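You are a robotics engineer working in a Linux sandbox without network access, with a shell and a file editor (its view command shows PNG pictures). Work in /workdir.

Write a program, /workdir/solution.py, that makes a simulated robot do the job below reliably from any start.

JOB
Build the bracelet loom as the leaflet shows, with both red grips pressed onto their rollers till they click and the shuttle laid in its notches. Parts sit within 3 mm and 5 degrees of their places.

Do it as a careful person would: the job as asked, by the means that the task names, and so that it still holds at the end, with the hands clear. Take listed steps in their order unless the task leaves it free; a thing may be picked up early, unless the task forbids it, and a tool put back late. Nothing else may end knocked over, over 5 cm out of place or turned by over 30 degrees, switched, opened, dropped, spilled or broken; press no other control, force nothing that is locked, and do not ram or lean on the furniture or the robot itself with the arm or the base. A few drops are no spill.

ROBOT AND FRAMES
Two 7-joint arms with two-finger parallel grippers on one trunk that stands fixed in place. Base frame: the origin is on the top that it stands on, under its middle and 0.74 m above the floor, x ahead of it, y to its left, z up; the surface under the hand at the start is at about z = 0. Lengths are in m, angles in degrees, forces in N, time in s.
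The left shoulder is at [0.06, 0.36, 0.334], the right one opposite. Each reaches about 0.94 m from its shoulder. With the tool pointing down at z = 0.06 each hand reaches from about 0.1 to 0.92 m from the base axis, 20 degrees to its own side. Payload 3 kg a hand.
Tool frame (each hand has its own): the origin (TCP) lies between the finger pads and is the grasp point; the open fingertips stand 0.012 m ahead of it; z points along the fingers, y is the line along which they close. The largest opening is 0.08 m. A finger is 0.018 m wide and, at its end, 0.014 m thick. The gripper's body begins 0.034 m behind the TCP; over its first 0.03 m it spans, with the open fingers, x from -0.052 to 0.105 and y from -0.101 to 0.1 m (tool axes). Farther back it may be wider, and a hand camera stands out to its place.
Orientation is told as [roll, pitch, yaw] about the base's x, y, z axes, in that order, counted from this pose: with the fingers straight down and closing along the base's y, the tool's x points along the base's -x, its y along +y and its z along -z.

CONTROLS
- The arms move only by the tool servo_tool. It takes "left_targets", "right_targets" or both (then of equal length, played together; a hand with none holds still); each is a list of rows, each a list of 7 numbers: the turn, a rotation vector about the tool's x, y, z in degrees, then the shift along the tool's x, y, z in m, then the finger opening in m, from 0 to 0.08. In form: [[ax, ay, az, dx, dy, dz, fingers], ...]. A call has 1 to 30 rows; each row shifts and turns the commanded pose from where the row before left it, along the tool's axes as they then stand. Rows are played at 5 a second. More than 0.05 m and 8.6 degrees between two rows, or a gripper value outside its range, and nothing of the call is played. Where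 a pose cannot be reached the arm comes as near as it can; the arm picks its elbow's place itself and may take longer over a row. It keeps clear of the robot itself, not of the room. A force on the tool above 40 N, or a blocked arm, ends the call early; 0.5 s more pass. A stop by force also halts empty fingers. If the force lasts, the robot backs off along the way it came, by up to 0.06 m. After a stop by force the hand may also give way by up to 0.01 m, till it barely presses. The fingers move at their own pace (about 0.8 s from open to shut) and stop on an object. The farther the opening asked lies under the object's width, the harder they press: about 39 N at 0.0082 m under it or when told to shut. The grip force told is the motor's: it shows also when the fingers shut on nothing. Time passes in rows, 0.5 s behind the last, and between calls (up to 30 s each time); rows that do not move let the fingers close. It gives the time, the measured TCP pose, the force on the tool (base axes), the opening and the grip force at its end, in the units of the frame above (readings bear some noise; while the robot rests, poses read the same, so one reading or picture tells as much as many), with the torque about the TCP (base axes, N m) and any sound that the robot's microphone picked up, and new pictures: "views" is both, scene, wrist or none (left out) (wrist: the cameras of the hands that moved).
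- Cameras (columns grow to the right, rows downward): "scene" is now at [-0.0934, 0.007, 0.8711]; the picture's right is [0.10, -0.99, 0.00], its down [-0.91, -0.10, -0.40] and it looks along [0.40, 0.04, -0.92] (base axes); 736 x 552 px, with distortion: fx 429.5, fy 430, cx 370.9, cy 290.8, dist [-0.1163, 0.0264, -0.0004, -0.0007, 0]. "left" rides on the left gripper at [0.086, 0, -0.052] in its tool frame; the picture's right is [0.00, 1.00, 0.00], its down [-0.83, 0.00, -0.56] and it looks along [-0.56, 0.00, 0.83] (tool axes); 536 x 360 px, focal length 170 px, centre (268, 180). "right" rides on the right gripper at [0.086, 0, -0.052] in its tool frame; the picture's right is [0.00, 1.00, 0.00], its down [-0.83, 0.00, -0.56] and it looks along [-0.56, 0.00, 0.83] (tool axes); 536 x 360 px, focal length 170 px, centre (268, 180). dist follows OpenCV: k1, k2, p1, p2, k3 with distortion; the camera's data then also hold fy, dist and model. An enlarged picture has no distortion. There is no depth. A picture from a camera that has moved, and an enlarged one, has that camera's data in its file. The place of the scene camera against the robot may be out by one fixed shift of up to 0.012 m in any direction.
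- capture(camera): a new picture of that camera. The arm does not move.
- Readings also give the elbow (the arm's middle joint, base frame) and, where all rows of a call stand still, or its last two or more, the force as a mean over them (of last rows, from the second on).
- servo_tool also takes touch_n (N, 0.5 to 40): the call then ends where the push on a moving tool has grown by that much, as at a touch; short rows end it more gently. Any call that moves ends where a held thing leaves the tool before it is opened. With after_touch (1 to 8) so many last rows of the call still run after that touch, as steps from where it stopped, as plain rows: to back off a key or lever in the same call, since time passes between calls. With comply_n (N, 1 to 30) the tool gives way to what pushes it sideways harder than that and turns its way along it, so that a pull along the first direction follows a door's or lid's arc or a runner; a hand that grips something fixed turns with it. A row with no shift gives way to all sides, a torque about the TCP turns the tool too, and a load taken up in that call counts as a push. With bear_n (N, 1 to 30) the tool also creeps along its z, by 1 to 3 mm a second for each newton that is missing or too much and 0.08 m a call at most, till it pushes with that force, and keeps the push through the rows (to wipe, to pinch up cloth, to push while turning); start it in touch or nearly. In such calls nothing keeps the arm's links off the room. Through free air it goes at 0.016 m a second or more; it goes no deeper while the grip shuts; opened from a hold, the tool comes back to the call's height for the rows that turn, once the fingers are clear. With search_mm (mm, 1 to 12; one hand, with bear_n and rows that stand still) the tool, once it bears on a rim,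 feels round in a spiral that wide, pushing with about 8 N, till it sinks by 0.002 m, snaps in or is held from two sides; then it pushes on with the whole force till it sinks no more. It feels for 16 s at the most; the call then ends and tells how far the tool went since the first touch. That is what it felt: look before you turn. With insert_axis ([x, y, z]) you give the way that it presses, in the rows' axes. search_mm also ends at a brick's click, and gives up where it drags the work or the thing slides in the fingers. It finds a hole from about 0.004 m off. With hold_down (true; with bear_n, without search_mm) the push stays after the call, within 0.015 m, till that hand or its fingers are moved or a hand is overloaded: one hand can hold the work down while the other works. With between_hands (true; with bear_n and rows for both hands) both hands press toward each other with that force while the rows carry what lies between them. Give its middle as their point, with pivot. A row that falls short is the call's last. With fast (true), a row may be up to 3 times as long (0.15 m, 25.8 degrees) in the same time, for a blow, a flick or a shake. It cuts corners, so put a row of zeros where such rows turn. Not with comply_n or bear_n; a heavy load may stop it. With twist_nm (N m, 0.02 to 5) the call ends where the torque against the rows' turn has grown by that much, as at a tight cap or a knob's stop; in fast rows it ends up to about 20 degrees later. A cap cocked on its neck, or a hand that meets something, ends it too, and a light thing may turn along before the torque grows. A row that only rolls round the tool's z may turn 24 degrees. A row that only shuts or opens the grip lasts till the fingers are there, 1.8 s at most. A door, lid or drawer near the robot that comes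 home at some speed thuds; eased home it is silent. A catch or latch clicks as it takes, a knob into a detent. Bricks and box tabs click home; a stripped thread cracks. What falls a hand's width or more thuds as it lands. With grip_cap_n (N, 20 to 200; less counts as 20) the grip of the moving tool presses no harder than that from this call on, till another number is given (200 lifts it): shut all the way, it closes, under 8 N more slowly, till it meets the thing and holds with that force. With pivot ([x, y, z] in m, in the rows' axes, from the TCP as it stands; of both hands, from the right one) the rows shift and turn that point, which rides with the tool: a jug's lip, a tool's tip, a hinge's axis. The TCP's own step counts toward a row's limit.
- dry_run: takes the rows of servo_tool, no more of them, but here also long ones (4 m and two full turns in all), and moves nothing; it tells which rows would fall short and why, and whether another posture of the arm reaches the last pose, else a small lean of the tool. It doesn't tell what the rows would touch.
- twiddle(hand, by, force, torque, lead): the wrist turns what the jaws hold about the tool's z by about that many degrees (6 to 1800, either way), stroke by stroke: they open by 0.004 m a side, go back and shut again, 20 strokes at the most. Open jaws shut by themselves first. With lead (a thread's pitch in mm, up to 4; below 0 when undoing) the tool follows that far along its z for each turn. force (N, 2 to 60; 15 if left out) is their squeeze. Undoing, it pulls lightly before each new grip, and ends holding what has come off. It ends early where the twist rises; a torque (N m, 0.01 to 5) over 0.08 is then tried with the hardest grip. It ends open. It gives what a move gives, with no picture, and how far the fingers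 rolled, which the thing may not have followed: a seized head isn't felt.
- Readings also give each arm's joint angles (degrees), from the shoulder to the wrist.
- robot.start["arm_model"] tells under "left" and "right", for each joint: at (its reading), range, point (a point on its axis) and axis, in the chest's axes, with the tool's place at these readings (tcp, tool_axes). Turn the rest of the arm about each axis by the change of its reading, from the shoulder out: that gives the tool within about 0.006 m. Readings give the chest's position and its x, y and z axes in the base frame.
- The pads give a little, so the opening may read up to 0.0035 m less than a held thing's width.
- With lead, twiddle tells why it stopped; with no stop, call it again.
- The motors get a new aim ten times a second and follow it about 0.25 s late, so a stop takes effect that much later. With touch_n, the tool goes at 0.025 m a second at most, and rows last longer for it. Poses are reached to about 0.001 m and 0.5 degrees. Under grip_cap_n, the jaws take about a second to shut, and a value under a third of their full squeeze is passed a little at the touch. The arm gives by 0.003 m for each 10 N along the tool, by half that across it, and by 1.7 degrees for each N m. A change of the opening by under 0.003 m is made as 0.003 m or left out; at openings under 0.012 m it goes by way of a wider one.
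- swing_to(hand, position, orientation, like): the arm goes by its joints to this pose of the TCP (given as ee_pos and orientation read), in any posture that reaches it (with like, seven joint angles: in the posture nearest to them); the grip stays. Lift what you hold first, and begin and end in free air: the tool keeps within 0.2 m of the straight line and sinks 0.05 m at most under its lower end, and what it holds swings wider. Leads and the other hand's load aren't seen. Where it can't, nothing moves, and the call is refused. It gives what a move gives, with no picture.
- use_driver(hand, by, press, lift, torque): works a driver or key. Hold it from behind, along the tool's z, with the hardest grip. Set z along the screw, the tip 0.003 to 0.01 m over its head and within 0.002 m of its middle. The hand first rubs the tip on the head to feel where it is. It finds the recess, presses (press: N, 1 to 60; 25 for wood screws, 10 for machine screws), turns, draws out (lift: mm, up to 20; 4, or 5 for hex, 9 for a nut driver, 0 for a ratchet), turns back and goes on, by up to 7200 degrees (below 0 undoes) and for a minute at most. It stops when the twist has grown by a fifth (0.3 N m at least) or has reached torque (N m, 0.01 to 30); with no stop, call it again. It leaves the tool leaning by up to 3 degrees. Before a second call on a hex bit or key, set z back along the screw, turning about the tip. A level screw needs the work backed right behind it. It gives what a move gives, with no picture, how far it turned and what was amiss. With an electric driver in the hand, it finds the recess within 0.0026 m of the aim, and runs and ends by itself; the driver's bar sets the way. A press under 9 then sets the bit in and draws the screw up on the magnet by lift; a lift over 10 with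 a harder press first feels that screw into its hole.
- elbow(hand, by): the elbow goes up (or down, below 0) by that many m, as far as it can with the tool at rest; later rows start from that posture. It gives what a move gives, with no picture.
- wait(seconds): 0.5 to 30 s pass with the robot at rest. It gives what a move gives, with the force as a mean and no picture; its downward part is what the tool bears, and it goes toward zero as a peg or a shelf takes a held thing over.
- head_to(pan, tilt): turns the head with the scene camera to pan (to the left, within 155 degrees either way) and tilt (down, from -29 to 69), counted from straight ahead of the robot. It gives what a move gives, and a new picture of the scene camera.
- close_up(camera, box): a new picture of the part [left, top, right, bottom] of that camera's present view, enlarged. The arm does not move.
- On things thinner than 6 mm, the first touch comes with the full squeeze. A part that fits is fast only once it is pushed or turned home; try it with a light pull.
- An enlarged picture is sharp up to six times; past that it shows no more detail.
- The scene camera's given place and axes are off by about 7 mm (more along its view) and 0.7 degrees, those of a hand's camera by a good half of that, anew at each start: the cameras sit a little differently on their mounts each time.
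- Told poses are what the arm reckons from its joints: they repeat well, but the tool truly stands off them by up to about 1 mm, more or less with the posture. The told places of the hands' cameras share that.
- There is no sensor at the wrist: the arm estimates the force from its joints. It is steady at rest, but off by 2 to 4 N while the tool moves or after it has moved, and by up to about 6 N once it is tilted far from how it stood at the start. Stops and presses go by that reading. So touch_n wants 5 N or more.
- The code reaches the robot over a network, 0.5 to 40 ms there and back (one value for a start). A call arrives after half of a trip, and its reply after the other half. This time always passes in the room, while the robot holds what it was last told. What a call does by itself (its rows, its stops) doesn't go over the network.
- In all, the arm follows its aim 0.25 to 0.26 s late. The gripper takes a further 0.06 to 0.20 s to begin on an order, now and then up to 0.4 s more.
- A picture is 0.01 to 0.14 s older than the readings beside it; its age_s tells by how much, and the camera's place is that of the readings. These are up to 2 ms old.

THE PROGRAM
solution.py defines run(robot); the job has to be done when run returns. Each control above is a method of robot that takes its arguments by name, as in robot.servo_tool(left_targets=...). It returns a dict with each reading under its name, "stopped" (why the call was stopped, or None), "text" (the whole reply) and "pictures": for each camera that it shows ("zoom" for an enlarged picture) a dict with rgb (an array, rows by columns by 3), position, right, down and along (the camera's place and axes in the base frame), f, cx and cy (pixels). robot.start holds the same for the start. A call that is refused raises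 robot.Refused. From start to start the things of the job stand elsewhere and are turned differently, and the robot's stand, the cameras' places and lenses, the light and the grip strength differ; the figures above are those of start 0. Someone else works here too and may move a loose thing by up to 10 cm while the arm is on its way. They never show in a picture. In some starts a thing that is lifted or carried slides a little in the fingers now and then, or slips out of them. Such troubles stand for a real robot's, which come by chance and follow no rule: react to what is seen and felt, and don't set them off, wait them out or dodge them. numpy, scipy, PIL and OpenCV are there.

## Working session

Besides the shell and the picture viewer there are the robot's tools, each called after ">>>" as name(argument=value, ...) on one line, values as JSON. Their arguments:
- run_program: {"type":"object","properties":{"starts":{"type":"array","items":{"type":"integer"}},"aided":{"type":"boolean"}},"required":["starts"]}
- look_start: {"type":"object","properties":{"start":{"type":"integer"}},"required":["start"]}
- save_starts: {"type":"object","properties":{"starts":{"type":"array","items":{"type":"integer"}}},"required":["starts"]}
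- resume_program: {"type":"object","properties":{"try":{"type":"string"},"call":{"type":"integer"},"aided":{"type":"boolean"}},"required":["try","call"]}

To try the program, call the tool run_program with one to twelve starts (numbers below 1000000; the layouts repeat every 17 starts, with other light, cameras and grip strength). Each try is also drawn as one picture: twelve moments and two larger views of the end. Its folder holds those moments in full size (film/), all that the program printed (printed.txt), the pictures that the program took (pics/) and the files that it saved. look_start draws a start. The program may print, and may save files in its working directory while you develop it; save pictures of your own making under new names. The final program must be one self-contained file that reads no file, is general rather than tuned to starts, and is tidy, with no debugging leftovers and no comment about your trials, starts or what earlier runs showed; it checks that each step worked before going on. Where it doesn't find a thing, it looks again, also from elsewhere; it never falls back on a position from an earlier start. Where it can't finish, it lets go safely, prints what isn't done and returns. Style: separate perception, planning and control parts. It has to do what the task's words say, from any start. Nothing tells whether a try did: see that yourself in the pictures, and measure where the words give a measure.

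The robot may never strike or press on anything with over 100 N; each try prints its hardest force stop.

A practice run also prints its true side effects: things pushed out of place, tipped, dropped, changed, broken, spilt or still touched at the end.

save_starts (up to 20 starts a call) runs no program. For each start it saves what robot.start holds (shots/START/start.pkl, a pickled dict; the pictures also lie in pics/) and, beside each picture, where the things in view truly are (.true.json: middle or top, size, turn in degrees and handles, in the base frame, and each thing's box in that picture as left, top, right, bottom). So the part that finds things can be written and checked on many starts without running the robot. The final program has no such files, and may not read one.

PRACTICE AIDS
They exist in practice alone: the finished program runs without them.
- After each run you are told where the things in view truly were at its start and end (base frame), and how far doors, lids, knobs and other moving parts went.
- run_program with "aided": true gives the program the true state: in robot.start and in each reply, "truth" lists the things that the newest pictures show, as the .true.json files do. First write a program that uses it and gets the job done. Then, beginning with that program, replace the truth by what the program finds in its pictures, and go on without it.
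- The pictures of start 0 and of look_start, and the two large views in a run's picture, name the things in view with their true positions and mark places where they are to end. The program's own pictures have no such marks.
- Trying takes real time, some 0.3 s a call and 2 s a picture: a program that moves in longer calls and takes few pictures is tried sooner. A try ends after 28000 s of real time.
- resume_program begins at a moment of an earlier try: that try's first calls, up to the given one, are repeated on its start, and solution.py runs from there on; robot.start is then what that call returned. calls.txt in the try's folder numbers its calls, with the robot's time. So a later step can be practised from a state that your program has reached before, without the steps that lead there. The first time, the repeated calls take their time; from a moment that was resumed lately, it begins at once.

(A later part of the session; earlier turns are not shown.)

```bash
cd /workdir; sed -n 1,400p dev/p3_planning.py
```

```text
# ======================================================================================
# Planning
# ======================================================================================

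# The posture in which an arm is out of the way and out of the scene camera's view of the table,
# and a higher one in which it lets the other arm pass underneath.
PARKED = np.array([-12.0, -35.0, 0.0, 140.0, 0.0, 75.0, -45.0])
RAISED = np.array([-12.0, -35.0, 0.0, 100.0, 0.0, 115.0, -45.0])
# The height over its work from which a hand comes down, and its gap to a thing it is to push.
HOVER, STAND_OFF = 0.07, 6 * MM
# The clearance beyond which more is no gain, and those that gripper and arm keep when they swing.
AMPLE, ROOMY = 0.03, np.array([0.028, 0.02])
# Plans are compared by a cost that is about 1 for an easy move.
REGRASP_COST, HOPELESS, DEAD_END_COST, IMPOSSIBLE = 3, 8, 15, 1000
# Where both arms have the most room, and how far to the side a part may be put down.
CLEARING = np.array([0.42, 0.0])
BOTH_HANDS_BREADTH, ONE_HAND_BREADTH = 0.44, 0.54
# The costs of sliding the loom, by the length of the slide.
SLIDE_COSTS = {0.042: 4, 0.075: 24}
# In a handover: the gap between the hands, the spare opening, and the stroke of either hand.
SHARING_GAP, HANDOVER_SPARE, HANDOVER_STROKE = 0.008, 0.02, 0.06
MEETING_PLACES = ((0.33, 0, 0.17), (0.26, 0, 0.2), (0.33, 0, 0.26))
RANDOM = np.random.default_rng(0)


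class Setback(Exception):
    """A step did not work; it may work after another look."""


class Snag(Setback):
    """A step did not work because of where a hand went; another way may do better."""


class Obstacles:
    """Posed shapes to keep clear of; clearances from them are only counted up to a limit."""

    def __init__(self, solids):
        self.solids = solids
        self.inverses = np.reshape([inverse(pose) for _, pose in solids], (-1, 4, 4))
        self.lows = np.reshape([shape.low for shape, _ in solids], (-1, 3))
        self.highs = np.reshape([shape.high for shape, _ in solids], (-1, 3))

    def _local(self, points):
        """Each point in the frame of each obstacle."""
        turned = points @ self.inverses[:, :3, :3].reshape(-1, 3).T
        return turned.reshape(len(points), -1, 3) + self.inverses[:, :3, 3]

    def ball_gap(self, centres, radii):
        local = self._local(centres)
        outside = np.maximum(np.maximum(local - self.highs, self.lows - local), 0)
        rough = np.sqrt(dot(outside, outside)) - radii[:, None]
        return min((np.maximum(rough[:, k], self.solids[k][0].distance(local[:, k]) - radii).min()
                    for k in np.flatnonzero(rough.min(axis=0) < AMPLE)), default=AMPLE)

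    def gap(self, solids, least=AMPLE):
        for shape, pose in solids:
            corners = self._local(apply(pose, shape.corners))
            rough = np.maximum(corners.min(axis=0) - self.highs, self.lows - corners.max(axis=0))
            for k in np.flatnonzero(rough.max(axis=1) < least):
                obstacle, relative = self.solids[k][0], self.inverses[k] @ pose
                least = obstacle.nearest(apply(relative, shape.probes), least)
                least = shape.nearest(apply(inverse(relative), obstacle.probes), least)
                if least < 0:
                    return least
        return least


def gap(solids, others):
    return Obstacles(others).gap(solids)


def lowest(solids):
    return min(apply(pose, shape.corners)[:, 2].min() for shape, pose in solids)


def lean(tool):
    """The angle between the fingers and straight down."""
    return math.degrees(math.atan2(math.hypot(*tool[:2, 2]), -tool[2, 2]))


def hand_solids(tool):
    return [(PALM, tool), (CAMERA_BODY, tool)]


def gripper_solids(tool, opening, load=()):
    """The gripper at a pose, with a load that is posed in the tool's frame."""
    carried = [(shape, tool @ pose) for shape, pose in load]
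    return hand_solids(tool) + finger_solids(tool, opening) + carried


def cheapest(plans):
    return min(filter(None, plans), key=lambda plan: plan.cost, default=None)


def shortest_route(costs, is_clear, verdicts):
    """The cheapest chain of clear links from node 0 to node 1; links are tested when needed."""
    for (a, b), clear in verdicts.items():
        costs[a, b] = costs[b, a] = costs[a, b] if clear else np.inf
    for _ in range(1500):
        lengths, before = dijkstra(costs, indices=1, return_predecessors=True)
        if np.isinf(lengths[0]):
            break
        route = [0]
        while route[-1] != 1:
            route.append(before[route[-1]])
        for a, b in itertools.pairwise(route):
            verdicts[a, b] = verdicts.get((a, b)) or is_clear(a, b)
            if not verdicts[a, b]:
                costs[a, b] = costs[b, a] = np.inf
                break
        else:
            return route
    return None


def discomfort(joints):
    """A cost for postures that are near a joint's end, twisted, stretched or folded up."""
    room = np.minimum(joints - JOINT_LOW, JOINT_HIGH - joints)
    wanted_room = np.array([30, 25, 30, 10, 30, 15, 30])
    cramped = 3 * ramp(room, wanted_room, 0) ** 2 + IMPOSSIBLE * (room < 2.5)
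    twisted = (joints / np.array([110, 130, 110, np.inf, 130, np.inf, np.inf])) ** 2
    elbow = joints[..., 3]
    stretched = 3 * ramp(elbow, 65, 30) ** 2 + IMPOSSIBLE * (elbow < 36)
    folded = 3 * ramp(elbow - 9 * ramp(abs(joints[..., 2]), 60, 10), 160, 168)
    return (cramped + twisted).sum(axis=-1) + stretched + folded


def usable_postures(hand, tool):
    options = postures(hand, tool)
    return options[discomfort(options) < IMPOSSIBLE]


def nearest_of(options, joints):
    """Of some postures the one that is nearest to another, unless all are far from it."""
    options = options[np.abs(options - joints).max(axis=1) < 45]
    return options[np.linalg.norm(options - joints, axis=1).argmin()] if len(options) else None


def nearest_posture(hand, tool, joints):
    return nearest_of(usable_postures(hand, tool), joints)


def look_pose(target, yaw, tilt, distance):
    """A tool pose whose camera sees the target a little above the fingers."""
    tool = turn("z", yaw) @ FINGERS_DOWN @ turn("y", tilt)
    return moved(tool, target - apply(tool @ HAND_CAMERA, distance * np.array([0, -0.15, 0.99])))


@dataclass
class Lane:
    """The way up from a tool pose: at a slant, and veering off once it is clear of the table."""
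    slant: np.ndarray
    veer: np.ndarray

    def above(self, tool, height):
        return moved(tool, height * (UP + self.slant) + ramp(height, 0.015, HOVER) * self.veer)


@dataclass
class Station:
    """A tool pose to work at, and the posture above it from which it is reached."""
    tool: np.ndarray
    lane: Lane
    joints: np.ndarray
    hover_joints: np.ndarray
    opening: float
    cost: float


class Room:
    """What an arm has to keep clear of: things on the table, wall, trunk and the other arm."""

    def __init__(self, hand, things, other_joints=PARKED, other_opening=WIDEST, snags=()):
        self.hand, self.things = hand, things
        self.snags = [tool for snagged, tool in snags if snagged == hand]
        self.other_balls = arm_balls(OTHER[hand], other_joints)
        other_gripper = gripper_solids(tool_at(OTHER[hand], other_joints), other_opening)
        fixtures = [(TRUNK, IDENTITY), (WALL, IDENTITY), *other_gripper]
        self.on_table, self.fixtures = Obstacles(things), Obstacles(fixtures + BERTHS)
        self.everything = Obstacles(things + fixtures)
        self._stations = {}

    def gripper_gap(self, tool, opening, load=()):
        """Clearance of the gripper and its load from the table and the things on it."""
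        solids = gripper_solids(tool, opening, load)
        height = lowest(solids)
        return height if height < 0 else min(height, self.on_table.gap(solids))

    def links_gap(self, balls):
        """Clearance of the links, given as their balls, from everything."""
        radii, links, sizes = BALL_RADII[:, None], balls[ELBOW_BALLS], BALL_RADII[ELBOW_BALLS]
        return min((cdist(balls, balls) - radii - BALL_RADII)[WRIST_BALLS, STAND_BALLS].min(),
                   (cdist(balls, self.other_balls) - radii - OTHER_RADII).min(),
                   (links[:, 2] - sizes).min(), self.everything.ball_gap(links, sizes))

    def _posture_gap(self, joints, gripper):
        balls, before_wrist = arm_balls(self.hand, joints), slice(WRIST_BALLS.start - 1)
        centres = np.vstack([balls[before_wrist], self.other_balls])
        radii = np.concatenate([BALL_RADII[before_wrist], OTHER_RADII])
        return min(gripper.ball_gap(centres, radii), self.links_gap(balls))

    def arm_gap(self, joints, opening, load=()):
        """Clearance of the links from everything, and of the gripper from robot and wall."""
        solids = gripper_solids(tool_at(self.hand, joints), opening, load)
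        return min(self.fixtures.gap(solids), self._posture_gap(joints, Obstacles(solids)))

    def clear_postures(self, options, solids, margin, tries=8):
        """Those postures that keep a margin with the gripper at one place, the easiest first."""
        costs, gripper = discomfort(options), Obstacles(solids)
        fixed_gap = self.fixtures.gap(solids) if len(options) else 0
        for _ in range(tries if fixed_gap >= margin else 0):
            if np.isinf(costs.min()):
                return
            joints = options[costs.argmin()]
            costs[np.abs(options - joints).max(axis=1) < 20] = np.inf
            clearance = min(fixed_gap, self._posture_gap(joints, gripper))
            if clearance >= margin:
                yield joints, clearance

    def free_posture(self, tool):
        """A posture with ample room for an empty hand at a pose, or None."""
        options = usable_postures(self.hand, tool)
        if not len(options) or self.gripper_gap(tool, WIDEST) < 0.02:
            return None
        return next(self.clear_postures(options, gripper_solids(tool, WIDEST), 0.02), [None])[0]

    def station(self, tool, width, entry=(0, 0, 0)):
        """A way to take or leave a thing of some width at a tool pose, or None.

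        The tool comes down to the pose shifted by entry, and goes on from there. Open fingers come
        down along their pads, and from farther out where the arm cannot fold up enough.
        """
        key = (*(tool[:3].ravel() * 2000).round(), width, *entry)
        if key not in self._stations:
            closing = tool[:3, 1] * bool(width)
            outward = (tool[:3, 3] - SHOULDERS[self.hand]) * LEVEL
            slant = closing * LEVEL * closing[2] / (closing[2] ** 2 - 1)
            found = self._find_station(tool, width, entry, Lane(slant, 0 * outward))
            if not found and tool[2, 3] < 0.025 and np.linalg.norm(outward) < 0.24:
                found = self._find_station(tool, width, entry, Lane(slant, 0.05 * unit(outward)))
            self._stations[key] = found
        return self._stations[key]

    def _find_station(self, tool, width, entry, lane):
        height = lowest(gripper_solids(tool, width or 0))
        options = usable_postures(self.hand, tool) if height > 1.5 * MM else ()
        if not len(options) or self.wariness(tool) > HOPELESS:
            return None
        shares = (0, 0.3, 0.6, 1) if any(entry) else (0.3, 0.6, 1)
        way = [tool] + [lane.above(moved(tool, entry), HOVER * share) for share in shares]
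        body_gap = self.on_table.gap([solid for pose in way for solid in hand_solids(pose)], 8 * MM)
        if body_gap < 2 * MM:
            return None
        for spare, margin in ((22, 4), (14, 3), (9, 2), (6, 0.5)):
            opening = min(WIDEST, width + spare * MM) if width else 0
            fingers = [solid for pose in way for solid in finger_solids(pose, opening)]
            if lowest(fingers[:2]) > 1.5 * MM and self.on_table.gap(fingers, 5 * MM) >= margin * MM:
                break
        else:
            return None
        tight = ramp(spare, 22, 0) + ramp(body_gap, 8 * MM, 0) + ramp(height, 3.5 * MM, 2 * MM)
        stations, above = [], functools.cache(lambda: usable_postures(self.hand, way[-1]))
        solids = gripper_solids(tool, opening)
        for joints, clearance in self.clear_postures(options, solids, 8 * MM):
            hover = nearest_of(above(), joints)
            clearance = 0 if hover is None else min(clearance, self.arm_gap(hover, opening))
            if clearance >= 8 * MM:
                cost = (discomfort(joints) + discomfort(hover)) / 2 + self.wariness(tool)
                cost += tight + 4 * ramp(clearance, AMPLE, 8 * MM) ** 2
                stations.append(Station(tool, lane, joints, hover, opening, cost))
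            if clearance > 0.024:
                break
        return cheapest(stations)

    def wariness(self, tool):
        """A cost for going where the hand has got stuck before."""
        return sum(ramp(distance, 0.06, 0.02) * (1 + 2 * ramp(angle, 30, 0))
                   for distance, angle in (separation(tool, snag) for snag in self.snags))

    def path(self, start, goal, opening, load, effort):
        """Postures to swing through, ending with the goal, such that nothing is touched; or None.

        An effort of 1 tries the straight way only, 2 also plain detours, 3 also random ones.
        """
        def clearances(joints):
            tool = tool_at(self.hand, joints)
            return np.r_[self.gripper_gap(tool, opening, load), self.arm_gap(joints, opening, load)]

        def is_clear(a, b):
            steps = np.linspace(stops[a], stops[b], int(np.abs(stops[b] - stops[a]).max() / 2) + 3)
            needed = np.minimum(needs.get(a, ROOMY), needs.get(b, ROOMY))
            if any((clearances(step) < needed).any() for step in RANDOM.permutation(steps[1:-1])):
                return False
            places = np.array([tool_at(self.hand, joints)[:3, 3] for joints in steps])
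            bulge = np.linalg.norm(places - np.linspace(places[0], places[-1], len(steps)), axis=1)
            return bulge.max() < 0.14 and places[:, 2].min() > places[[0, -1], 2].min() - 0.03

        stops, verdicts = [start, goal], {}
        needs = {end: np.minimum(ROOMY, clearances(stops[end]) - 4 * MM) for end in (0, 1)}
        scattered = (centre + RANDOM.normal(0, spread, 7)
                     for centre in (start, goal, (start + goal) / 2)
                     for spread in np.linspace(5, 35, 80))
        for stopovers in ((), self._stopovers(start, goal), scattered)[:effort]:
            stops += [joints for joints in stopovers
                      if discomfort(joints) < 8 and (clearances(joints) >= ROOMY).all()]
            places = [tool_at(self.hand, joints)[:3, 3] for joints in stops]
            route = shortest_route(0.7 + cdist(stops, stops) / 100 + cdist(places, places) / 0.2,
                                   is_clear, verdicts)
            if route:
                return [stops[index] for index in route[1:]]
        return None

    def can_reach(self, joints):
        """True if the parked arm has a plain way to a posture."""
        return self.path(PARKED, joints, WIDEST, (), 2) is not None

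    def _stopovers(self, start, goal):
        """Postures above and beside the straight ways between start, goal and parking."""
        yield PARKED
        for a, b, count in ((start, goal, 6), (start, PARKED, 3), (goal, PARKED, 3)):
            ends = [tool_at(self.hand, joints)[:3, 3] for joints in (a, b)]
            for joints, place in zip(np.linspace(a, b, count), np.linspace(*ends, count)):
                tool = make_pose(tool_at(self.hand, joints)[:3, :3], place)
                inward = unit(np.r_[CLEARING - place[:2], 0])
                for up, aside in ((0.04, 0), (0.1, 0), (0.04, 0.05), (0.12, 0.09)):
                    stop = nearest_posture(self.hand, moved(tool, up * UP + aside * inward), joints)
                    if stop is not None:
                        yield stop


def plan_looks(room, target, asides, distance=0.25):
    """Postures from which a camera sees a target from different sides, each shifted by an aside."""
    chosen = []
    for aside in asides:
        options = []
        for yaw, tilt in itertools.product(range(-180, 180, 30), (0, 20)):
            joints = room.free_posture(look_pose(target, yaw, tilt, distance) @ shift(y=aside))
            if joints is not None:
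                apart = np.array([(yaw - other + 180) % 360 - 180 for other, _ in chosen])
                alike = 3 * ramp(abs(apart), 100, 0).sum()
                options.append((discomfort(joints) + tilt / 40 + alike, yaw, joints))
        options.sort(key=lambda option: option[0])
        in_reach = ((yaw, joints) for _, yaw, joints in options if room.can_reach(joints))
        chosen += itertools.islice(in_reach, 1)
    return sorted((joints for _, joints in chosen), key=lambda joints: joints[6])


def plan_watch(rooms, points, worker):
    """A posture from which a camera sees points past the working tool and across it, or None."""
    options, target = [], points.mean(axis=0)
    for yaw, tilt, distance in itertools.product(range(-180, 180, 15), (-35, -20, -5), (0.3, 0.36)):
        tool = look_pose(target, yaw, tilt, distance)
        eye = (tool @ HAND_CAMERA)[:3, 3]
        hidden = np.any([shape.hides(apply(inverse(pose), eye), apply(inverse(pose), points))
                         for shape, pose in hand_solids(worker) + rooms[0].things], axis=0)
        crosswise = abs(unit(target - eye) @ worker[:3, 1])
        options.append((10 * distance + 8 * hidden.mean() - 4 * crosswise, tool))
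    for _, tool in sorted(options, key=lambda option: option[0]):
        joints = rooms[0].free_posture(tool)
        if (joints is not None and all(room.arm_gap(joints, WIDEST) > 0.02 for room in rooms)
                and Room(rooms[0].hand, rooms[0].things).can_reach(joints)):
            return joints
    return None


@dataclass
class Hold:
    """How a hand holds a part at a station."""
    hand: str
    grasp: Pinch
    station: Station
    cost: float


def is_workable(tool):
    return lean(tool) < 62 and abs(tool[2, 1]) < 0.75


def lean_cost(tool):
    return (lean(tool) / 30) ** 2 + 4 * tool[2, 1] ** 2


@functools.cache
def grasps_of(kind):
    """Every pinch of a kind at every tilt at which the hand stays clear of the part itself."""
    found = {}
    for pinch, quarter, tilt, flip, back in itertools.product(
            kind.pinches, turns("y", 4), kind.tilts, turns("z", 2), kind.stand_backs):
        grasp = pinch.pose @ quarter @ turn("y", tilt) @ flip @ shift(z=-back * MM)
        if gap(hand_solids(grasp), [(kind.shape, IDENTITY)]) > 6 * MM:
            for twin in kind.twins:
                key = tuple((twin @ grasp * 2000).round().ravel())
                found.setdefault(key, Pinch(twin @ grasp, pinch.width, pinch.cost + back / 10))
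    return list(found.values())


def rooms_among(things, snags=()):
    return {hand: Room(hand, things, snags=snags) for hand in HANDS}
```

```bash
cd /workdir; sed -n 400,730p dev/p3_planning.py
```

```text
    return {hand: Room(hand, things, snags=snags) for hand in HANDS}


def plan_holds(room, grasps, pose, entry=(0, 0, 0), slack=0.0, limit=np.inf):
    """The easiest way for a hand to hold a part at a pose, and those that cost up to slack more."""
    holds = []
    options = [(grasp.cost + lean_cost(pose @ grasp.pose), grasp)
               for grasp in grasps if is_workable(pose @ grasp.pose)]
    for cost, grasp in sorted(options, key=lambda option: option[0]):
        station = room.station(pose @ grasp.pose, grasp.width, entry) if cost < limit else None
        if station:
            holds.append(Hold(room.hand, grasp, station, cost + station.cost))
            limit = min(limit, holds[-1].cost + slack)
    return [hold for hold in holds if hold.cost <= limit]


def all_holds(rooms, kind, pose, entry=(0, 0, 0), slack=5.0):
    return [hold for room in rooms.values()
            for hold in plan_holds(room, grasps_of(kind), pose, entry, slack)]


def twin_grasps(kind, grasp):
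    return [Pinch(twin @ grasp.pose, grasp.width, 0) for twin in kind.twins]


@dataclass
class Route:
    """How a part is taken and where it goes next: to its seat, the table or the other hand.

    The cost is that of the whole way to the seat.
    """
    first: Hold
    cost: float
    place: Station = None
    seat: Seat = None
    stage: np.ndarray = None
    handover: "Handover" = None


def plan_carry(rooms, kind, holds, pose, entry=(0, 0, 0), limit=np.inf):
    """Of some holds on a part, the one with which the same hand gets it to a pose most easily."""
    best = None
    for hold in sorted(holds, key=lambda hold: hold.cost):
        grasps = twin_grasps(kind, hold.grasp) if hold.cost < limit else ()
        place = cheapest(plan_holds(rooms[hold.hand], grasps, pose, entry, limit=limit - hold.cost))
        if place:
            limit = hold.cost + place.cost
            best = Route(hold, limit, place.station)
    return best


def free_spots(things, radius, breadth):
    """Places on the table up to some way to either side, the roomiest and handiest first."""
    xs, ys = np.arange(0.16, 0.5, 0.02), np.arange(-breadth, breadth + MM, 0.02)
    spots = np.array(list(itertools.product(xs, ys, [0])))
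    space = cdist(spots, [place * LEVEL for place in SHOULDERS.values()]).min(axis=1) - 0.16
    for shape, pose in [*things, (TRUNK, IDENTITY)]:
        corners = apply(pose, shape.corners)
        outline = cv2.convexHull(np.float32(corners[:, :2]))
        distances = [-cv2.pointPolygonTest(outline, tuple(spot[:2]), True) for spot in spots]
        space = np.minimum(space, np.array(distances) - 0.03 * (corners[:, 2].max() > 0.045))
    merits = np.minimum(space, radius + 0.07) - 0.1 * abs(spots[:, 1])
    merits[space < radius + 0.012] = -np.inf
    while merits.max() > -np.inf:
        spot = spots[merits.argmax()]
        merits[np.linalg.norm(spots - spot, axis=1) < 0.15] = -np.inf
        yield spot


def plan_staging(rooms, kind, holds, onward, keep_off=()):
    """Where to put a held part down so that it can be taken again with one of the onward holds."""
    best = None
    things = [*rooms["left"].things, *keep_off]
    spots = itertools.islice(free_spots(things, kind.shape.radius, BOTH_HANDS_BREADTH), 3)
    lies_without_rest = kind.lies[1:] if kind.rest else kind.lies
    for lie, spot, yaw in itertools.product(lies_without_rest, spots, turns("z", 8)):
        stage, limit = shift(*spot) @ yaw @ lie, best.cost - 0.3 if best else np.inf
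        there = plan_carry(rooms, kind, holds, moved(stage, MM * UP), limit=limit)
        if there:
            again = plan_carry(rooms, kind, onward, stage, limit=limit - there.cost)
            cost = there.cost + (again.cost if again else DEAD_END_COST)
            best = cheapest([best, replace(there, cost=cost, stage=stage)])
    return best and replace(best, cost=best.cost + REGRASP_COST)


def plan_let_go(room, radius):
    """A posture high over a free spot of the table, or None."""
    breadths = BOTH_HANDS_BREADTH, ONE_HAND_BREADTH
    for space, breadth in itertools.product((radius, radius / 2, 0), breadths):
        choices = (room.free_posture(shift(*spot[:2], radius + 0.08) @ yaw @ FINGERS_DOWN)
                   for spot in free_spots(room.things, space, breadth) for yaw in turns("z", 8))
        for joints in sorted((joints for joints in choices if joints is not None), key=discomfort):
            if room.can_reach(joints):
                return joints
    return None


@dataclass
class Handover:
    """The taker's grasp, and for each hand its opening and its posture before they meet."""
    grasp: Pinch
    postures: dict
    cost: float


def sharing_gap(first, second):
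    """The clearance between two hands while either one comes to a part that the other holds."""
    def coming(grasp):
        opening = min(WIDEST, grasp.width + HANDOVER_SPARE)
        return [solid for back in (0, 0.015, 0.03)
                for solid in gripper_solids(grasp.pose @ shift(z=-back), opening)]

    shut = [gripper_solids(grasp.pose, grasp.width) for grasp in (first, second)]
    least = gap(*shut)
    if least < SHARING_GAP:
        return least
    return min(least, gap(coming(first), shut[1]), gap(coming(second), shut[0]))


def plan_meeting(things, shape, giver, given, taken):
    """Where in the air two hands can both hold a part with their grasps; or None."""
    taker, grasps = OTHER[giver], {giver: given.pose, OTHER[giver]: taken.pose}
    wrists = [apply(grasps[hand], (0, 0, -0.15)) for hand in HANDS]
    left_to_right, _ = Rotation.align_vectors([(0, 1, 0)], [wrists[0] - wrists[1]])
    abreast, options = make_pose(left_to_right.as_matrix(), 0), []
    for place, yaw, spin in itertools.product(MEETING_PLACES, (0, -30, 30), turns("y", 12)):
        pose = shift(*place) @ turn("z", yaw) @ spin @ abreast @ shift(*-shape.middle)
        choices = [postures(hand, pose @ grasps[hand]) for hand in (giver, taker)]
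        if all(len(choice) for choice in choices):
            joints = [choice[discomfort(choice).argmin()] for choice in choices]
            options.append((sum(map(discomfort, joints)) + 10 * (place[2] - 0.15), pose, *joints))
    for cost, pose, giving, taking in sorted(options, key=lambda option: option[0])[:15]:
        before = nearest_posture(taker, pose @ taken.pose @ shift(z=-HANDOVER_STROKE), taking)
        after = nearest_posture(giver, pose @ given.pose @ shift(z=-HANDOVER_STROKE), giving)
        if cost > 100 or before is None or after is None:
            continue
        alone = [(Room(giver, things), giving, [(shape, inverse(given.pose))]),
                 (Room(giver, things), after, []), (Room(taker, things), before, [])]
        together = Room(taker, things, giving, given.width)
        if (all(room.gripper_gap(tool_at(room.hand, joints), WIDEST, load) > 0.025
                and room.arm_gap(joints, WIDEST, load) > 0.02 for room, joints, load in alone)
                and together.links_gap(arm_balls(taker, taking)) > 0.02):
            return Handover(taken, {giver: giving, taker: before}, cost)
    return None


def plan_handover(rooms, kind, holds, onward):
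    """How to pass a held part to the other hand so that it has one of the onward holds."""
    def wrist(grasp):
        return apply(grasp.pose, (0, 0, -0.12))

    pairs, routes = [], []
    for hold, place in itertools.product(holds, onward):
        for taken in twin_grasps(kind, place.grasp) if hold.hand != place.hand else ():
            apart = np.linalg.norm(wrist(hold.grasp) - wrist(taken))
            if apart > 0.16:
                pairs.append((hold.cost + place.cost + 2 * ramp(apart, 0.24, 0.16), hold, taken))
    for cost, hold, taken in sorted(pairs, key=lambda pair: pair[0])[:3000]:
        clearance = sharing_gap(hold.grasp, taken)
        if clearance >= SHARING_GAP:
            things = rooms[hold.hand].things
            meeting = plan_meeting(things, kind.shape, hold.hand, hold.grasp, taken)
            cost += REGRASP_COST + 2 * ramp(clearance, AMPLE, SHARING_GAP)
            routes.append(meeting and Route(hold, cost + meeting.cost, handover=meeting))
            if len(routes) >= (5 if any(routes) else 15):
                break
    return cheapest(routes)


def plan_route(rooms, holds, seat, loom):
    """The easiest way to a seat for a part that can be held in these ways; or None."""
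    kind, goal, entry = seat.kind, loom @ seat.pose, seat.entry(loom)
    route = plan_carry(rooms, kind, holds, goal, entry)
    if holds and (not route or route.cost > REGRASP_COST + 4):
        regrasp = plan_handover if kind.rest else plan_staging
        route = cheapest([route, regrasp(rooms, kind, holds, all_holds(rooms, kind, goal, entry))])
    return route and replace(route, seat=seat)


def pushing_tools(point, direction):
    """Costs and poses of a tool whose shut fingertips can push a point in a level direction."""
    tips = np.vstack([apply(pose, shape.pieces[0]) for shape, pose in finger_solids(IDENTITY, 0)])
    backs, asides, rolls = (5, 15, 30, 45), range(-40, 41, 20), range(0, 360, 90)
    for back, aside, roll in itertools.product(backs, asides, rolls):
        tool = (turn("z", heading(direction)) @ turn("x", aside) @ turn("y", -back) @ FINGERS_DOWN
                @ turn("z", roll))
        corners = apply(tool, tips)
        foremost = corners[corners @ direction > (corners @ direction).max() - MM]
        cost = abs(back - 20) / 30 + (aside / 35) ** 2 + roll % 180 / 90
        yield cost, moved(tool, point - foremost.mean(axis=0))


@dataclass
class Squeeze:
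    """For each hand the station just off an end of a roller and the direction of its push."""
    stations: dict
    directions: dict
    cost: float


def mutual_gap(left, right):
    """The clearance of the arms, with shut fingers, at and above two stations."""
    least = AMPLE
    for joints, other in itertools.product(*((s.joints, s.hover_joints) for s in (left, right))):
        least = min(least, Room("left", [], other, 0).arm_gap(joints, 0)) if least > 0 else least
    return least


def plan_squeeze(rooms, grip, seat):
    """The easiest way to push a grip toward its seat and the axle's far tip against it, or None."""
    def pushes(hand, end, direction):
        for cost, tool in pushing_tools(end - STAND_OFF * direction, direction):
            easiest = discomfort(postures(hand, tool)).min(initial=IMPOSSIBLE)
            yield cost + easiest + rooms[hand].wariness(tool), tool

    ends = [apply(grip, (GRIP.shape.low[0] - MM, 0, 0)),
            apply(seat @ inverse(GRIP_ON_ROLLER), (AXLE_TAIL * MM, 0, 0))]
    along, pairs, best = unit(ends[1] - ends[0]), [], None
    for hands in (HANDS, HANDS[::-1]):
        directions = dict(zip(hands, (along, -along)))
        options = [pushes(hand, end, directions[hand]) for hand, end in zip(hands, ends)]
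        pairs += [(a[0] + b[0], dict(zip(hands, (a[1], b[1]))), directions)
                  for a, b in itertools.product(*options) if a[0] + b[0] < IMPOSSIBLE]
    for cost, tools, directions in sorted(pairs, key=lambda pair: pair[0]):
        if best and cost >= best.cost:
            break
        left, right = (rooms[hand].station(tools[hand], None) for hand in HANDS)
        clearance = left and right and mutual_gap(left, right)
        if clearance and clearance > 6 * MM:
            cost += 4 * ramp(clearance, AMPLE, 6 * MM) ** 2
            best = cheapest([best, Squeeze({"left": left, "right": right}, directions, cost)])
    return best


def loom_solids(loom, seats):
    return [(BASE.shape, loom), *((seat.kind.shape, loom @ seat.pose) for seat in seats)]


def building_cost(things, loom, seats, limit):
    """How hard it is to fill some seats of a loom at a pose; counted up to a limit."""
    cost = 0.0
    for seat in sorted(seats, key=lambda seat: (loom @ seat.pose)[0, 3]):
        before, pose = loom_solids(loom, seats_before(seat)), loom @ seat.pose
        rooms = rooms_among(things + before)
        plans = [cheapest(all_holds(rooms, seat.kind, pose, seat.entry(loom), slack=0))]
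        if seat.kind is GRIP and plans[0]:
            rooms = rooms_among([*things, *before, (GRIP.shape, pose)])
            plans.append(plan_squeeze(rooms, pose, pose))
        cost += sum((plan.cost if plan else DEAD_END_COST) ** 2 / 2 for plan in plans)
        if cost > limit:
            break
    return cost


def taking_cost(things, kind, pose):
    """How hard it may be to take a part whose place is only known to a few millimetres."""
    rooms, poses = rooms_among(things), [moved(pose, 4 * MM * way[:3, 0]) for way in turns("z", 3)]
    holds = [cheapest(all_holds(rooms, kind, nearby, slack=0)) for nearby in poses]
    return max(hold.cost if hold else DEAD_END_COST for hold in holds)


def in_the_way(solids, start, end, shape=BASE.shape):
    """True if something stands where a shape would slide from one pose to another."""
    first, *later = ((shape, between(start, end, share)) for share in np.linspace(0, 1, 6))
    return any(gap(later, [solid]) < min(0.01, gap([first], [solid]) - MM) for solid in solids)


def bearing_tools(kind, pose):
    """Costs and poses of a tool whose shut fingertips are just above a part."""
    shape, shares = kind.shape, (0, -0.35, 0.35, -0.65, 0.65, -0.85, 0.85)
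    part, half_length = Obstacles([(shape, pose)]), (shape.high - shape.middle) * (1, 0, 0)
    for share, yaw, tilt in itertools.product(shares, turns("z", 24), (0, -25, 25, 55, 63)):
        place = apply(pose, shape.middle + share * half_length)
        tool = shift(*place) @ yaw @ FINGERS_DOWN @ turn("y", tilt) @ shift(z=-FINGER.high[2])
        while part.gap(gripper_solids(tool, 0), 2 * MM) < 2 * MM:
            tool = moved(tool, 2 * MM * UP)
        yield 3 * abs(abs(share) - kind.bearing_share) + abs(tilt) / 25, tool


@dataclass
class Drag:
    """A level stroke over which shut fingertips draw a part along, and the station at its end."""
    hand: str
    station: Station
    stroke: np.ndarray
    cost: float


def plan_drag(rooms, kind, pose, lengths):
    """How to draw a part that cannot be gripped to where it can; or None."""
    things, strokes, start = rooms["left"].things, [], moved(pose, 3 * MM * UP)
    for way, length in itertools.product(turns("z", 12), lengths):
        stroke = length * (levelled(pose) @ way)[:3, 0]
        if not in_the_way(things, start, moved(start, stroke), kind.shape):
            end, flat = moved(pose, stroke), nearest_lie(kind, moved(pose, stroke))
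            end = flat if gap([(kind.shape, flat)], things) > 0 else end
            detour = length + np.linalg.norm(end[:2, 3] - CLEARING) * 1.5
            strokes.append((taking_cost(things, kind, end) + 10 * detour, stroke))
    tools = sorted(bearing_tools(kind, pose), key=lambda option: option[0])
    for _, stroke in sorted(strokes, key=lambda option: option[0]):
        best = None
        for (cost, tool), room in itertools.product(tools, rooms.values()):
            if (not best or cost < best.cost) and room.station(tool, None):
                station = room.station(moved(tool, stroke), None, -stroke)
                drag = station and Drag(room.hand, station, stroke, cost + station.cost)
                best = cheapest([best, drag])
        if best:
            return best
    return None


@dataclass
class Site:
    """Which way round the loom is built on its base, and where it should stand for the rollers."""
    start: np.ndarray
    end: np.ndarray
    cost: float


def plan_site(things, small_parts, start, seats):
    """The best site for filling some seats; the base is only slid where the arms need room."""
    directions = heading(CLEARING - start[:2, 3]) + np.array([0, -30, 30, -60, 60])
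    best = Site(start, start, building_cost(things, start, seats, np.inf))
    for length, direction, yaw in itertools.product(SLIDE_COSTS, directions, (0, -23, 23)):
        end = moved(start @ turn("z", yaw), length * turn("z", direction)[:3, 0])
        cost = SLIDE_COSTS[length]
        if cost + 1 < best.cost and not in_the_way([*things, (TRUNK, IDENTITY)], start, end):
            cost += abs(yaw) / 20 + 3 * sum(in_the_way([part], start, end) for part in small_parts)
            cost += building_cost(things, end, seats, best.cost - cost)
            best = cheapest([best, Site(start, end, cost)])
    return best
```

```bash
cd /workdir; sed -n 1,380p dev/p4_control.py
```

```text
# ======================================================================================
# Control
# ======================================================================================

# The length of a row in free air, and how near to its seat a part has to sink.
STRIDE, HOME = 0.03, 1.8 * MM
# Forces in newtons: what counts as a touch, and the most that a grip is pressed with.
TOUCH, FIRMEST = 7, 30
# Agreements between a model and the pictures.
CONVINCING, LIKELY = 0.45, 0.33
# Where to look for what is not found: places on the table, and pans and tilts of the head.
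SEARCH_PLACES = ((0.3, -0.5), (0.15, -0.15), (0.42, -0.2), (0.15, 0.15), (0.42, 0.2), (0.3, 0.5))
HEAD_TURNS = ((0, 65), (15, 60), (-15, 60))


class Rig:
    """The robot's controls in terms of poses, with its latest readings."""

    def __init__(self, robot):
        self.robot, self.reading = robot, robot.start
        self.aims = {hand: self.tool(hand) for hand in HANDS}
        self.clicks = 0
        self.finger_aims = {hand: min(WIDEST, self.opening(hand)) for hand in HANDS}

    def tool(self, hand):
        rotation = Rotation.from_euler("xyz", self.reading[f"{hand}_orientation"], degrees=True)
        return make_pose(rotation.as_matrix(), self.reading[f"{hand}_ee_pos"]) @ FINGERS_DOWN

    def joints(self, hand):
        return np.array(self.reading[f"{hand}_joint angles"])

    def opening(self, hand):
        return self.reading[f"{hand}_finger_gap"]

    def force(self, hand):
        return np.array(self.reading[f"{hand}_force"])

    def downward(self, hand):
        """Straight down, in a tool's axes."""
        return (-self.aims[hand][2, :3]).tolist()

    def state(self):
        return RobotState(*({hand: read(hand) for hand in HANDS}
                            for read in (self.joints, self.tool, self.opening)))

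    def _call(self, control, **arguments):
        try:
            reply = getattr(self.robot, control)(**arguments)
        except self.robot.Refused as refusal:
            raise Setback(f"{control} was refused: {refusal}") from refusal
        if "left_ee_pos" in reply:
            self.reading = reply
        self.clicks += any(word in str(reply.get("heard")) for word in ("snap", "click"))
        return reply

    def picture(self, camera, window=None):
        if window is None:
            return self._call("capture", camera=camera)["pictures"][camera]
        return self._call("close_up", camera=camera, box=window)["pictures"]["zoom"]

    def turn_head(self, pan, tilt):
        return self._call("head_to", pan=pan, tilt=tilt)["pictures"]["scene"]

    def rest(self):
        self._call("wait", seconds=0.5)

    def _rows(self, hand, poses):
        twists = [to_twist(inverse(a) @ b) for a, b in zip([self.aims[hand], *poses], poses)]
        return [np.r_[np.degrees(twist[3:]), twist[:3], self.finger_aims[hand]].tolist()
                for twist in twists]

    def _steps(self, hand, poses, stride):
        steps = []
        for start, end in itertools.pairwise([self.aims[hand], *poses]):
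            distance, angle = separation(start, end)
            count = 1 + int(max(distance / stride, angle / 7))
            steps += [between(start, end, (k + 1) / count) for k in range(count)]
        return steps

    def play(self, hand, *poses, stride=STRIDE, **options):
        """Moves a tool in straight lines through poses; returns why it stopped early, if it did."""
        steps = self._steps(hand, poses, stride)
        for first in range(0, len(steps), 30):
            rows = {f"{hand}_targets": self._rows(hand, steps[first:first + 30])}
            stopped = self._call("servo_tool", **rows, **options)["stopped"]
            strayed = separation(self.tool(hand), steps[first:first + 30][-1])[0] > 0.012
            if stopped or strayed or "bear_n" in options:
                self.aims[hand] = self.tool(hand)
            else:
                self.aims[hand] = steps[first:first + 30][-1]
            if stopped or strayed and "bear_n" not in options:
                return stopped or "out of reach"
        return None

    def move_by(self, hand, offset, **options):
        """Shifts a tool in a straight line; returns why it stopped early, if it did."""
        return self.play(hand, moved(self.aims[hand], offset), **options)

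    def nudge(self, offsets, count=1):
        """Shifts both tools at once in a number of rows and lets them come to rest."""
        rows = {}
        for hand, offset in offsets.items():
            shares = ramp(np.arange(1, count + 3), 0, count)
            steps = [moved(self.aims[hand], offset * share) for share in shares]
            rows[f"{hand}_targets"], self.aims[hand] = self._rows(hand, steps), steps[-1]
        stopped = self._call("servo_tool", **rows)["stopped"]
        if stopped:
            self.aims = self.state().tools
        return stopped

    def glide(self, hand, *poses, **options):
        """Moves through free air."""
        stopped = self.play(hand, *poses, **options)
        if stopped:
            raise Snag(f"the {hand} hand was stopped: {stopped}")

    def settle(self, hand, pose):
        """Brings a tool to rest at a pose in free air, as exactly as the joints allow."""
        self.glide(hand, pose, pose, pose)
        for _ in range(2):
            distance, angle = separation(self.tool(hand), pose)
            if distance < 1.0 * MM and angle < 0.6:
                break
            self.aims[hand] = between(self.aims[hand], self.tool(hand), 0.6)
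            self.glide(hand, pose, pose)

    def fingers(self, hand, opening):
        """Opens or shuts the fingers and waits until they stand still."""
        if opening == self.finger_aims[hand]:
            return
        self.finger_aims[hand] = opening
        for _ in range(3):
            before = self.opening(hand)
            self.play(hand, self.aims[hand], self.aims[hand])
            if min(abs(self.opening(hand) - width) for width in (before, opening)) < 0.5 * MM:
                return

    def swing(self, hand, joints):
        """Turns the joints evenly to a posture; if that is refused, leads the tool the same way."""
        tool = tool_at(hand, joints)
        angles = Rotation.from_matrix((tool @ FINGERS_DOWN)[:3, :3]).as_euler("xyz", degrees=True)
        try:
            reply = self._call("swing_to", hand=hand, position=tool[:3, 3].tolist(),
                               orientation=angles.tolist(), like=joints.tolist())
        except Setback:
            count = int(np.abs(joints - self.joints(hand)).max() / 6) + 3
            way = np.linspace(self.joints(hand), joints, count)[1:]
            self.glide(hand, *(tool_at(hand, step) for step in way))
            return
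        self.aims[hand] = self.tool(hand) if reply["stopped"] else tool
        if reply["stopped"]:
            raise Snag(f"the {hand} arm was stopped: {reply['stopped']}")


class Arms:
    """Moves the arms about without touching anything."""

    def __init__(self, rig, world):
        self.rig, self.world = rig, world

    def things(self, hand, *without):
        tools = self.rig.state().tools
        return [(body.shape, body.pose(tools))
                for body in self.world.bodies(self.world.held(hand), *without)]

    def room(self, hand, *without, other_joints=None):
        """The room of an arm, with the other arm where it is now unless its joints are given."""
        other = OTHER[hand]
        other_joints = self.rig.joints(other) if other_joints is None else other_joints
        return Room(hand, self.things(hand, *without), other_joints, self.rig.opening(other))

    def rooms(self, *without):
        """The room of each arm while the other one is parked."""
        return rooms_among(self.world.solids(*without), self.world.snags)

    def _way(self, hand, joints, other_joints, effort):
        rig, part = self.rig, self.world.held(hand)
        if np.abs(rig.joints(hand) - joints).max() < (8 if joints is PARKED else 0.5):
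            return []
        load = [(part.shape, self.world.in_hand(hand))] if part else []
        room = self.room(hand, other_joints=other_joints)
        return room.path(rig.joints(hand), joints, rig.opening(hand), load, effort)

    def _swings(self, goals):
        """Swings that bring the arms to their goals one by one; or None.

        Either arm may go first, and the other one may be raised to let it pass.
        """
        orders = list(itertools.permutations(goals.items()))
        orders += [((second[0], RAISED), first, second) for first, second in orders]
        for effort, order in itertools.product((1, 2, 3), orders):
            joints, swings = dict(self.rig.state().joints), []
            for hand, goal in order:
                way = self._way(hand, goal, joints[OTHER[hand]], effort)
                if way is None:
                    break
                joints[hand] = goal
                swings += [(hand, stop) for stop in way]
            else:
                return swings
        return None

    def _try_travel(self, goals):
        """Swings toward the goals; False if an arm is out of its planned posture at a stopover."""
        swings = self._swings(goals)
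        if swings is None and any(joints is not PARKED for joints in goals.values()):
            self.park()
            swings = self._swings(goals)
        if swings is None:
            raise Snag("the arms have no clear way")
        for hand, joints in swings:
            self.rig.swing(hand, joints)
            if joints is not goals[hand] and np.abs(self.rig.joints(hand) - joints).max() > 10:
                log("OFF POSTURE", hand, (self.rig.joints(hand) - joints).round())
                return False
        return True

    def travel(self, goals):
        """Brings one arm or both to their postures."""
        if not any(self._try_travel(goals) for _ in range(4)):
            raise Snag("the arms do not keep to their way")

    def send(self, hand, joints):
        """Brings one arm to a posture, with the other one out of its way."""
        self.travel({OTHER[hand]: PARKED, hand: joints})

    def park(self):
        self.travel({hand: PARKED for hand in HANDS})

    def rise(self, hand, height, **options):
        tool = self.rig.aims[hand]
        if tool[2, 3] < height:
            self.rig.move_by(hand, (height - tool[2, 3]) * UP, **options)


class Lookout:
    """Takes pictures and keeps the world up to date with them."""

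    def __init__(self, rig, arms, world):
        self.rig, self.arms, self.world = rig, arms, world
        self.pictures = dict(rig.reading["pictures"])
        self.casts, self.head_turns = {}, itertools.cycle(HEAD_TURNS)
        self.mounts = {camera: Correction() for camera in self.pictures}

    def view(self, camera, points=None):
        """A new picture, enlarged round some points if they are given."""
        window, state, mount = None, self.rig.state(), self.mounts[camera]
        if points is not None:
            pose = told_pose(self.pictures[camera], camera, state) @ mount.local
            window = window_round(self.pictures[camera], apply(inverse(pose), points))
        picture = self.rig.picture(camera, window)
        if camera not in self.casts:
            self.casts[camera] = table_chroma(picture["rgb"])
        return View(picture, camera, mount, self.casts[camera], state)

    def views_of(self, points, asides, hands=HANDS):
        """Pictures of some points from each hand's camera, from one side for each aside."""
        views = []
        for hand in hands:
            for joints in plan_looks(self.arms.rooms()[hand], points.mean(axis=0), asides):
                if not self.world.held(hand):
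                    self.arms.send(hand, joints)
                    self.rig.rest()
                    views.append(self.view(hand, points))
        return views

    def turn_head(self):
        """Gives the scene camera another view of the table."""
        self.pictures["scene"], self.casts = self.rig.turn_head(*next(self.head_turns)), {}

    def calibrate(self):
        """Finds the base, and from its edges how each camera sits on its mount."""
        world, scene = self.world, self.view("scene")
        for mount in self.mounts.values():
            mount.local = IDENTITY
        hits = ColourSearch(scene, BASE, []).candidates()
        if not hits:
            raise Setback("the base is not in view")
        world.furniture = [find_leaflet(scene), Body(UNSURVEYED, IDENTITY)]
        base = Body(BASE.shape, hits[0][1])
        around = padded(BASE.shape, base.local, 0.035)
        views = self.views_of(around, (-0.12, 0.12, 0))
        self.arms.park()
        spreads = {base: RIGHT_ON_TABLE, **{self.mounts[h]: HAND_MOUNT for h in HANDS}}
        fit(views, [base], spreads, reaches=(30 * MM, *COARSE, *FINE[:2]))
        fit(views, [base], {**spreads, **{view.play: ARM_PLAY for view in views}})
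        scene = self.view("scene", around)
        slack = int(0.045 * scene.scale(around[0]))
        _, seen = ColourSearch(scene, BASE, []).slide(base.local, slack)
        scene.mount.local = inverse(scene.told) @ moved(scene.pose(), (base.local - seen)[:3, 3])
        fit([scene], [base], {scene.mount: SCENE_MOUNT})
        scores = [agreement([view], [base]) for view in views + [scene]]
        log("cal", np.array(scores), tw(base.local), {c: tw(m.local) for c, m in self.mounts.items()})
        if len(views) < 4 or min(scores) < CONVINCING:
            raise Setback("the cameras do not agree on the base")
        world.base, world.furniture = base, [find_leaflet(self.view("scene"))]

    def anchor_scene_camera(self):
        """Trues the scene camera on the outermost parts, as the hands' cameras have them."""
        world, anchors = self.world, [self.world.base]
        self.take_stock()
        for hand, outermost in zip(HANDS, (max, min)) if world.loose() else ():
            part = outermost(world.loose(), key=lambda part: part.local[1, 3])
            if self.views_of(padded(part.shape, part.local, 0.02), (0,), [hand]):
                self.confirm(part, hand)
                anchors.append(part)
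        self.arms.park()
        views = [self.view("scene", padded(body.shape, body.local, 0.02)) for body in anchors]
        spreads = {self.mounts["scene"]: SCENE_MOUNT} | dict.fromkeys(anchors, (0.3,) * 6)
        fit(views, anchors, spreads, world.bodies(), COARSE[1:] + FINE)
        log("anchored", tw(self.mounts["scene"].local), agreement(views, anchors, world.bodies()))

    def find_loom(self):
        """Makes sure of where the loom stands; returns a view of it."""
        world, known = self.world, self.world.base.local

        def trial(pose, reaches):
            view, world.base.local = self.view("scene", padded(BASE.shape, pose, 0.06)), pose
            return world.fit_loom([view], reaches), world.base.local, view

        trials = [trial(known, FINE)]
        if trials[0][0] < 0.7:
            search = ColourSearch(self.view("scene"), BASE, world.loose())
            for _, pose in search.candidates(0.2)[:1]:
                trials += [trial(pose @ twin, COARSE + FINE) for twin in BASE.twins]
        score, pose, view = max(trials, key=lambda found: found[0] + 0.1 * (found is trials[0]))
        log("scene loom", [round(float(t[0]), 2) for t in trials], tw(inverse(known) @ pose))
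        world.base.local = levelled(pose if score > CONVINCING else known)
        return view

    def inspect(self, part, views=()):
        """Checks that a part is in its seat, in doubt from more sides; if not, it is loose."""
        world, seat = self.world, part.seat
        score, pose = world.fit_seated(views, part) if views else (0, None)
        if views: log("INSPECT", seat.name, [v.camera for v in views], round(score, 2), tw(inverse(world.base.local @ seat.pose) @ pose))
        show(views, [part], world)
        if score < CONVINCING or not sits_in(seat, inverse(world.base.local) @ pose):
            views = self.views_of(padded(part.shape, part.pose(), 0.04), (0, 0))
            self.arms.park()
            score, pose = world.fit_seated(views, part)
            log("EXAMINE", seat.name, round(score, 2), tw(inverse(world.base.local @ seat.pose) @ pose))
            show(views, [part], world)
        world.lay(part, pose)
        if score < CONVINCING:
            world.forget(part)
        if score < CONVINCING or not part.seat:
            raise Setback(f"the {seat.name} is not in its seat")

    def take_stock(self):
        """Finds the parts afresh, as they lie on the table or stand in their rests."""
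        self.arms.park()
        world, overview = self.world, self.view("scene")
        world.parts, world.rests = [], []
        for kind in world.missing():
            others = world.bodies(*world.rests)
            for _, pose in ColourSearch(overview, kind, others).candidates()[:3]:
                close = self.view("scene", padded(kind.shape, pose, 0.02))
                score, pose = identify(close, kind, apply(pose, kind.shape.middle), 0.012, others)
                log("found", kind.name, round(score, 2), tw(pose))
                if score > CONVINCING:
                    world.add(kind, pose)
                    break

    def hunt(self, overview):
        """Follows up the patches of a missing part's colour in a view, each from several sides."""
        world = self.world
        for kind in world.missing():
            mask = unexplained(overview, kind.colour, world.bodies())
            for pixel, _ in itertools.islice(patches(overview, mask, kind.shape.radius), 3):
                place = overview.on_plane(pixel, 0.03)
                around = place + (kind.shape.radius + 0.05) * UNIT_BALL
                views = self.views_of(around, (0, 0))
                self.arms.park()
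                score, pose = locate([*views, self.view("scene", around)], kind, place, world)
                log("HUNTED", kind.name, len(views), round(score, 2), tw(pose), place, true_miss(self.rig, kind, pose))
                show(views, [Part(kind, pose)], world)
                if score > CONVINCING + 0.15 * (not views):
                    world.add(kind, pose)
```

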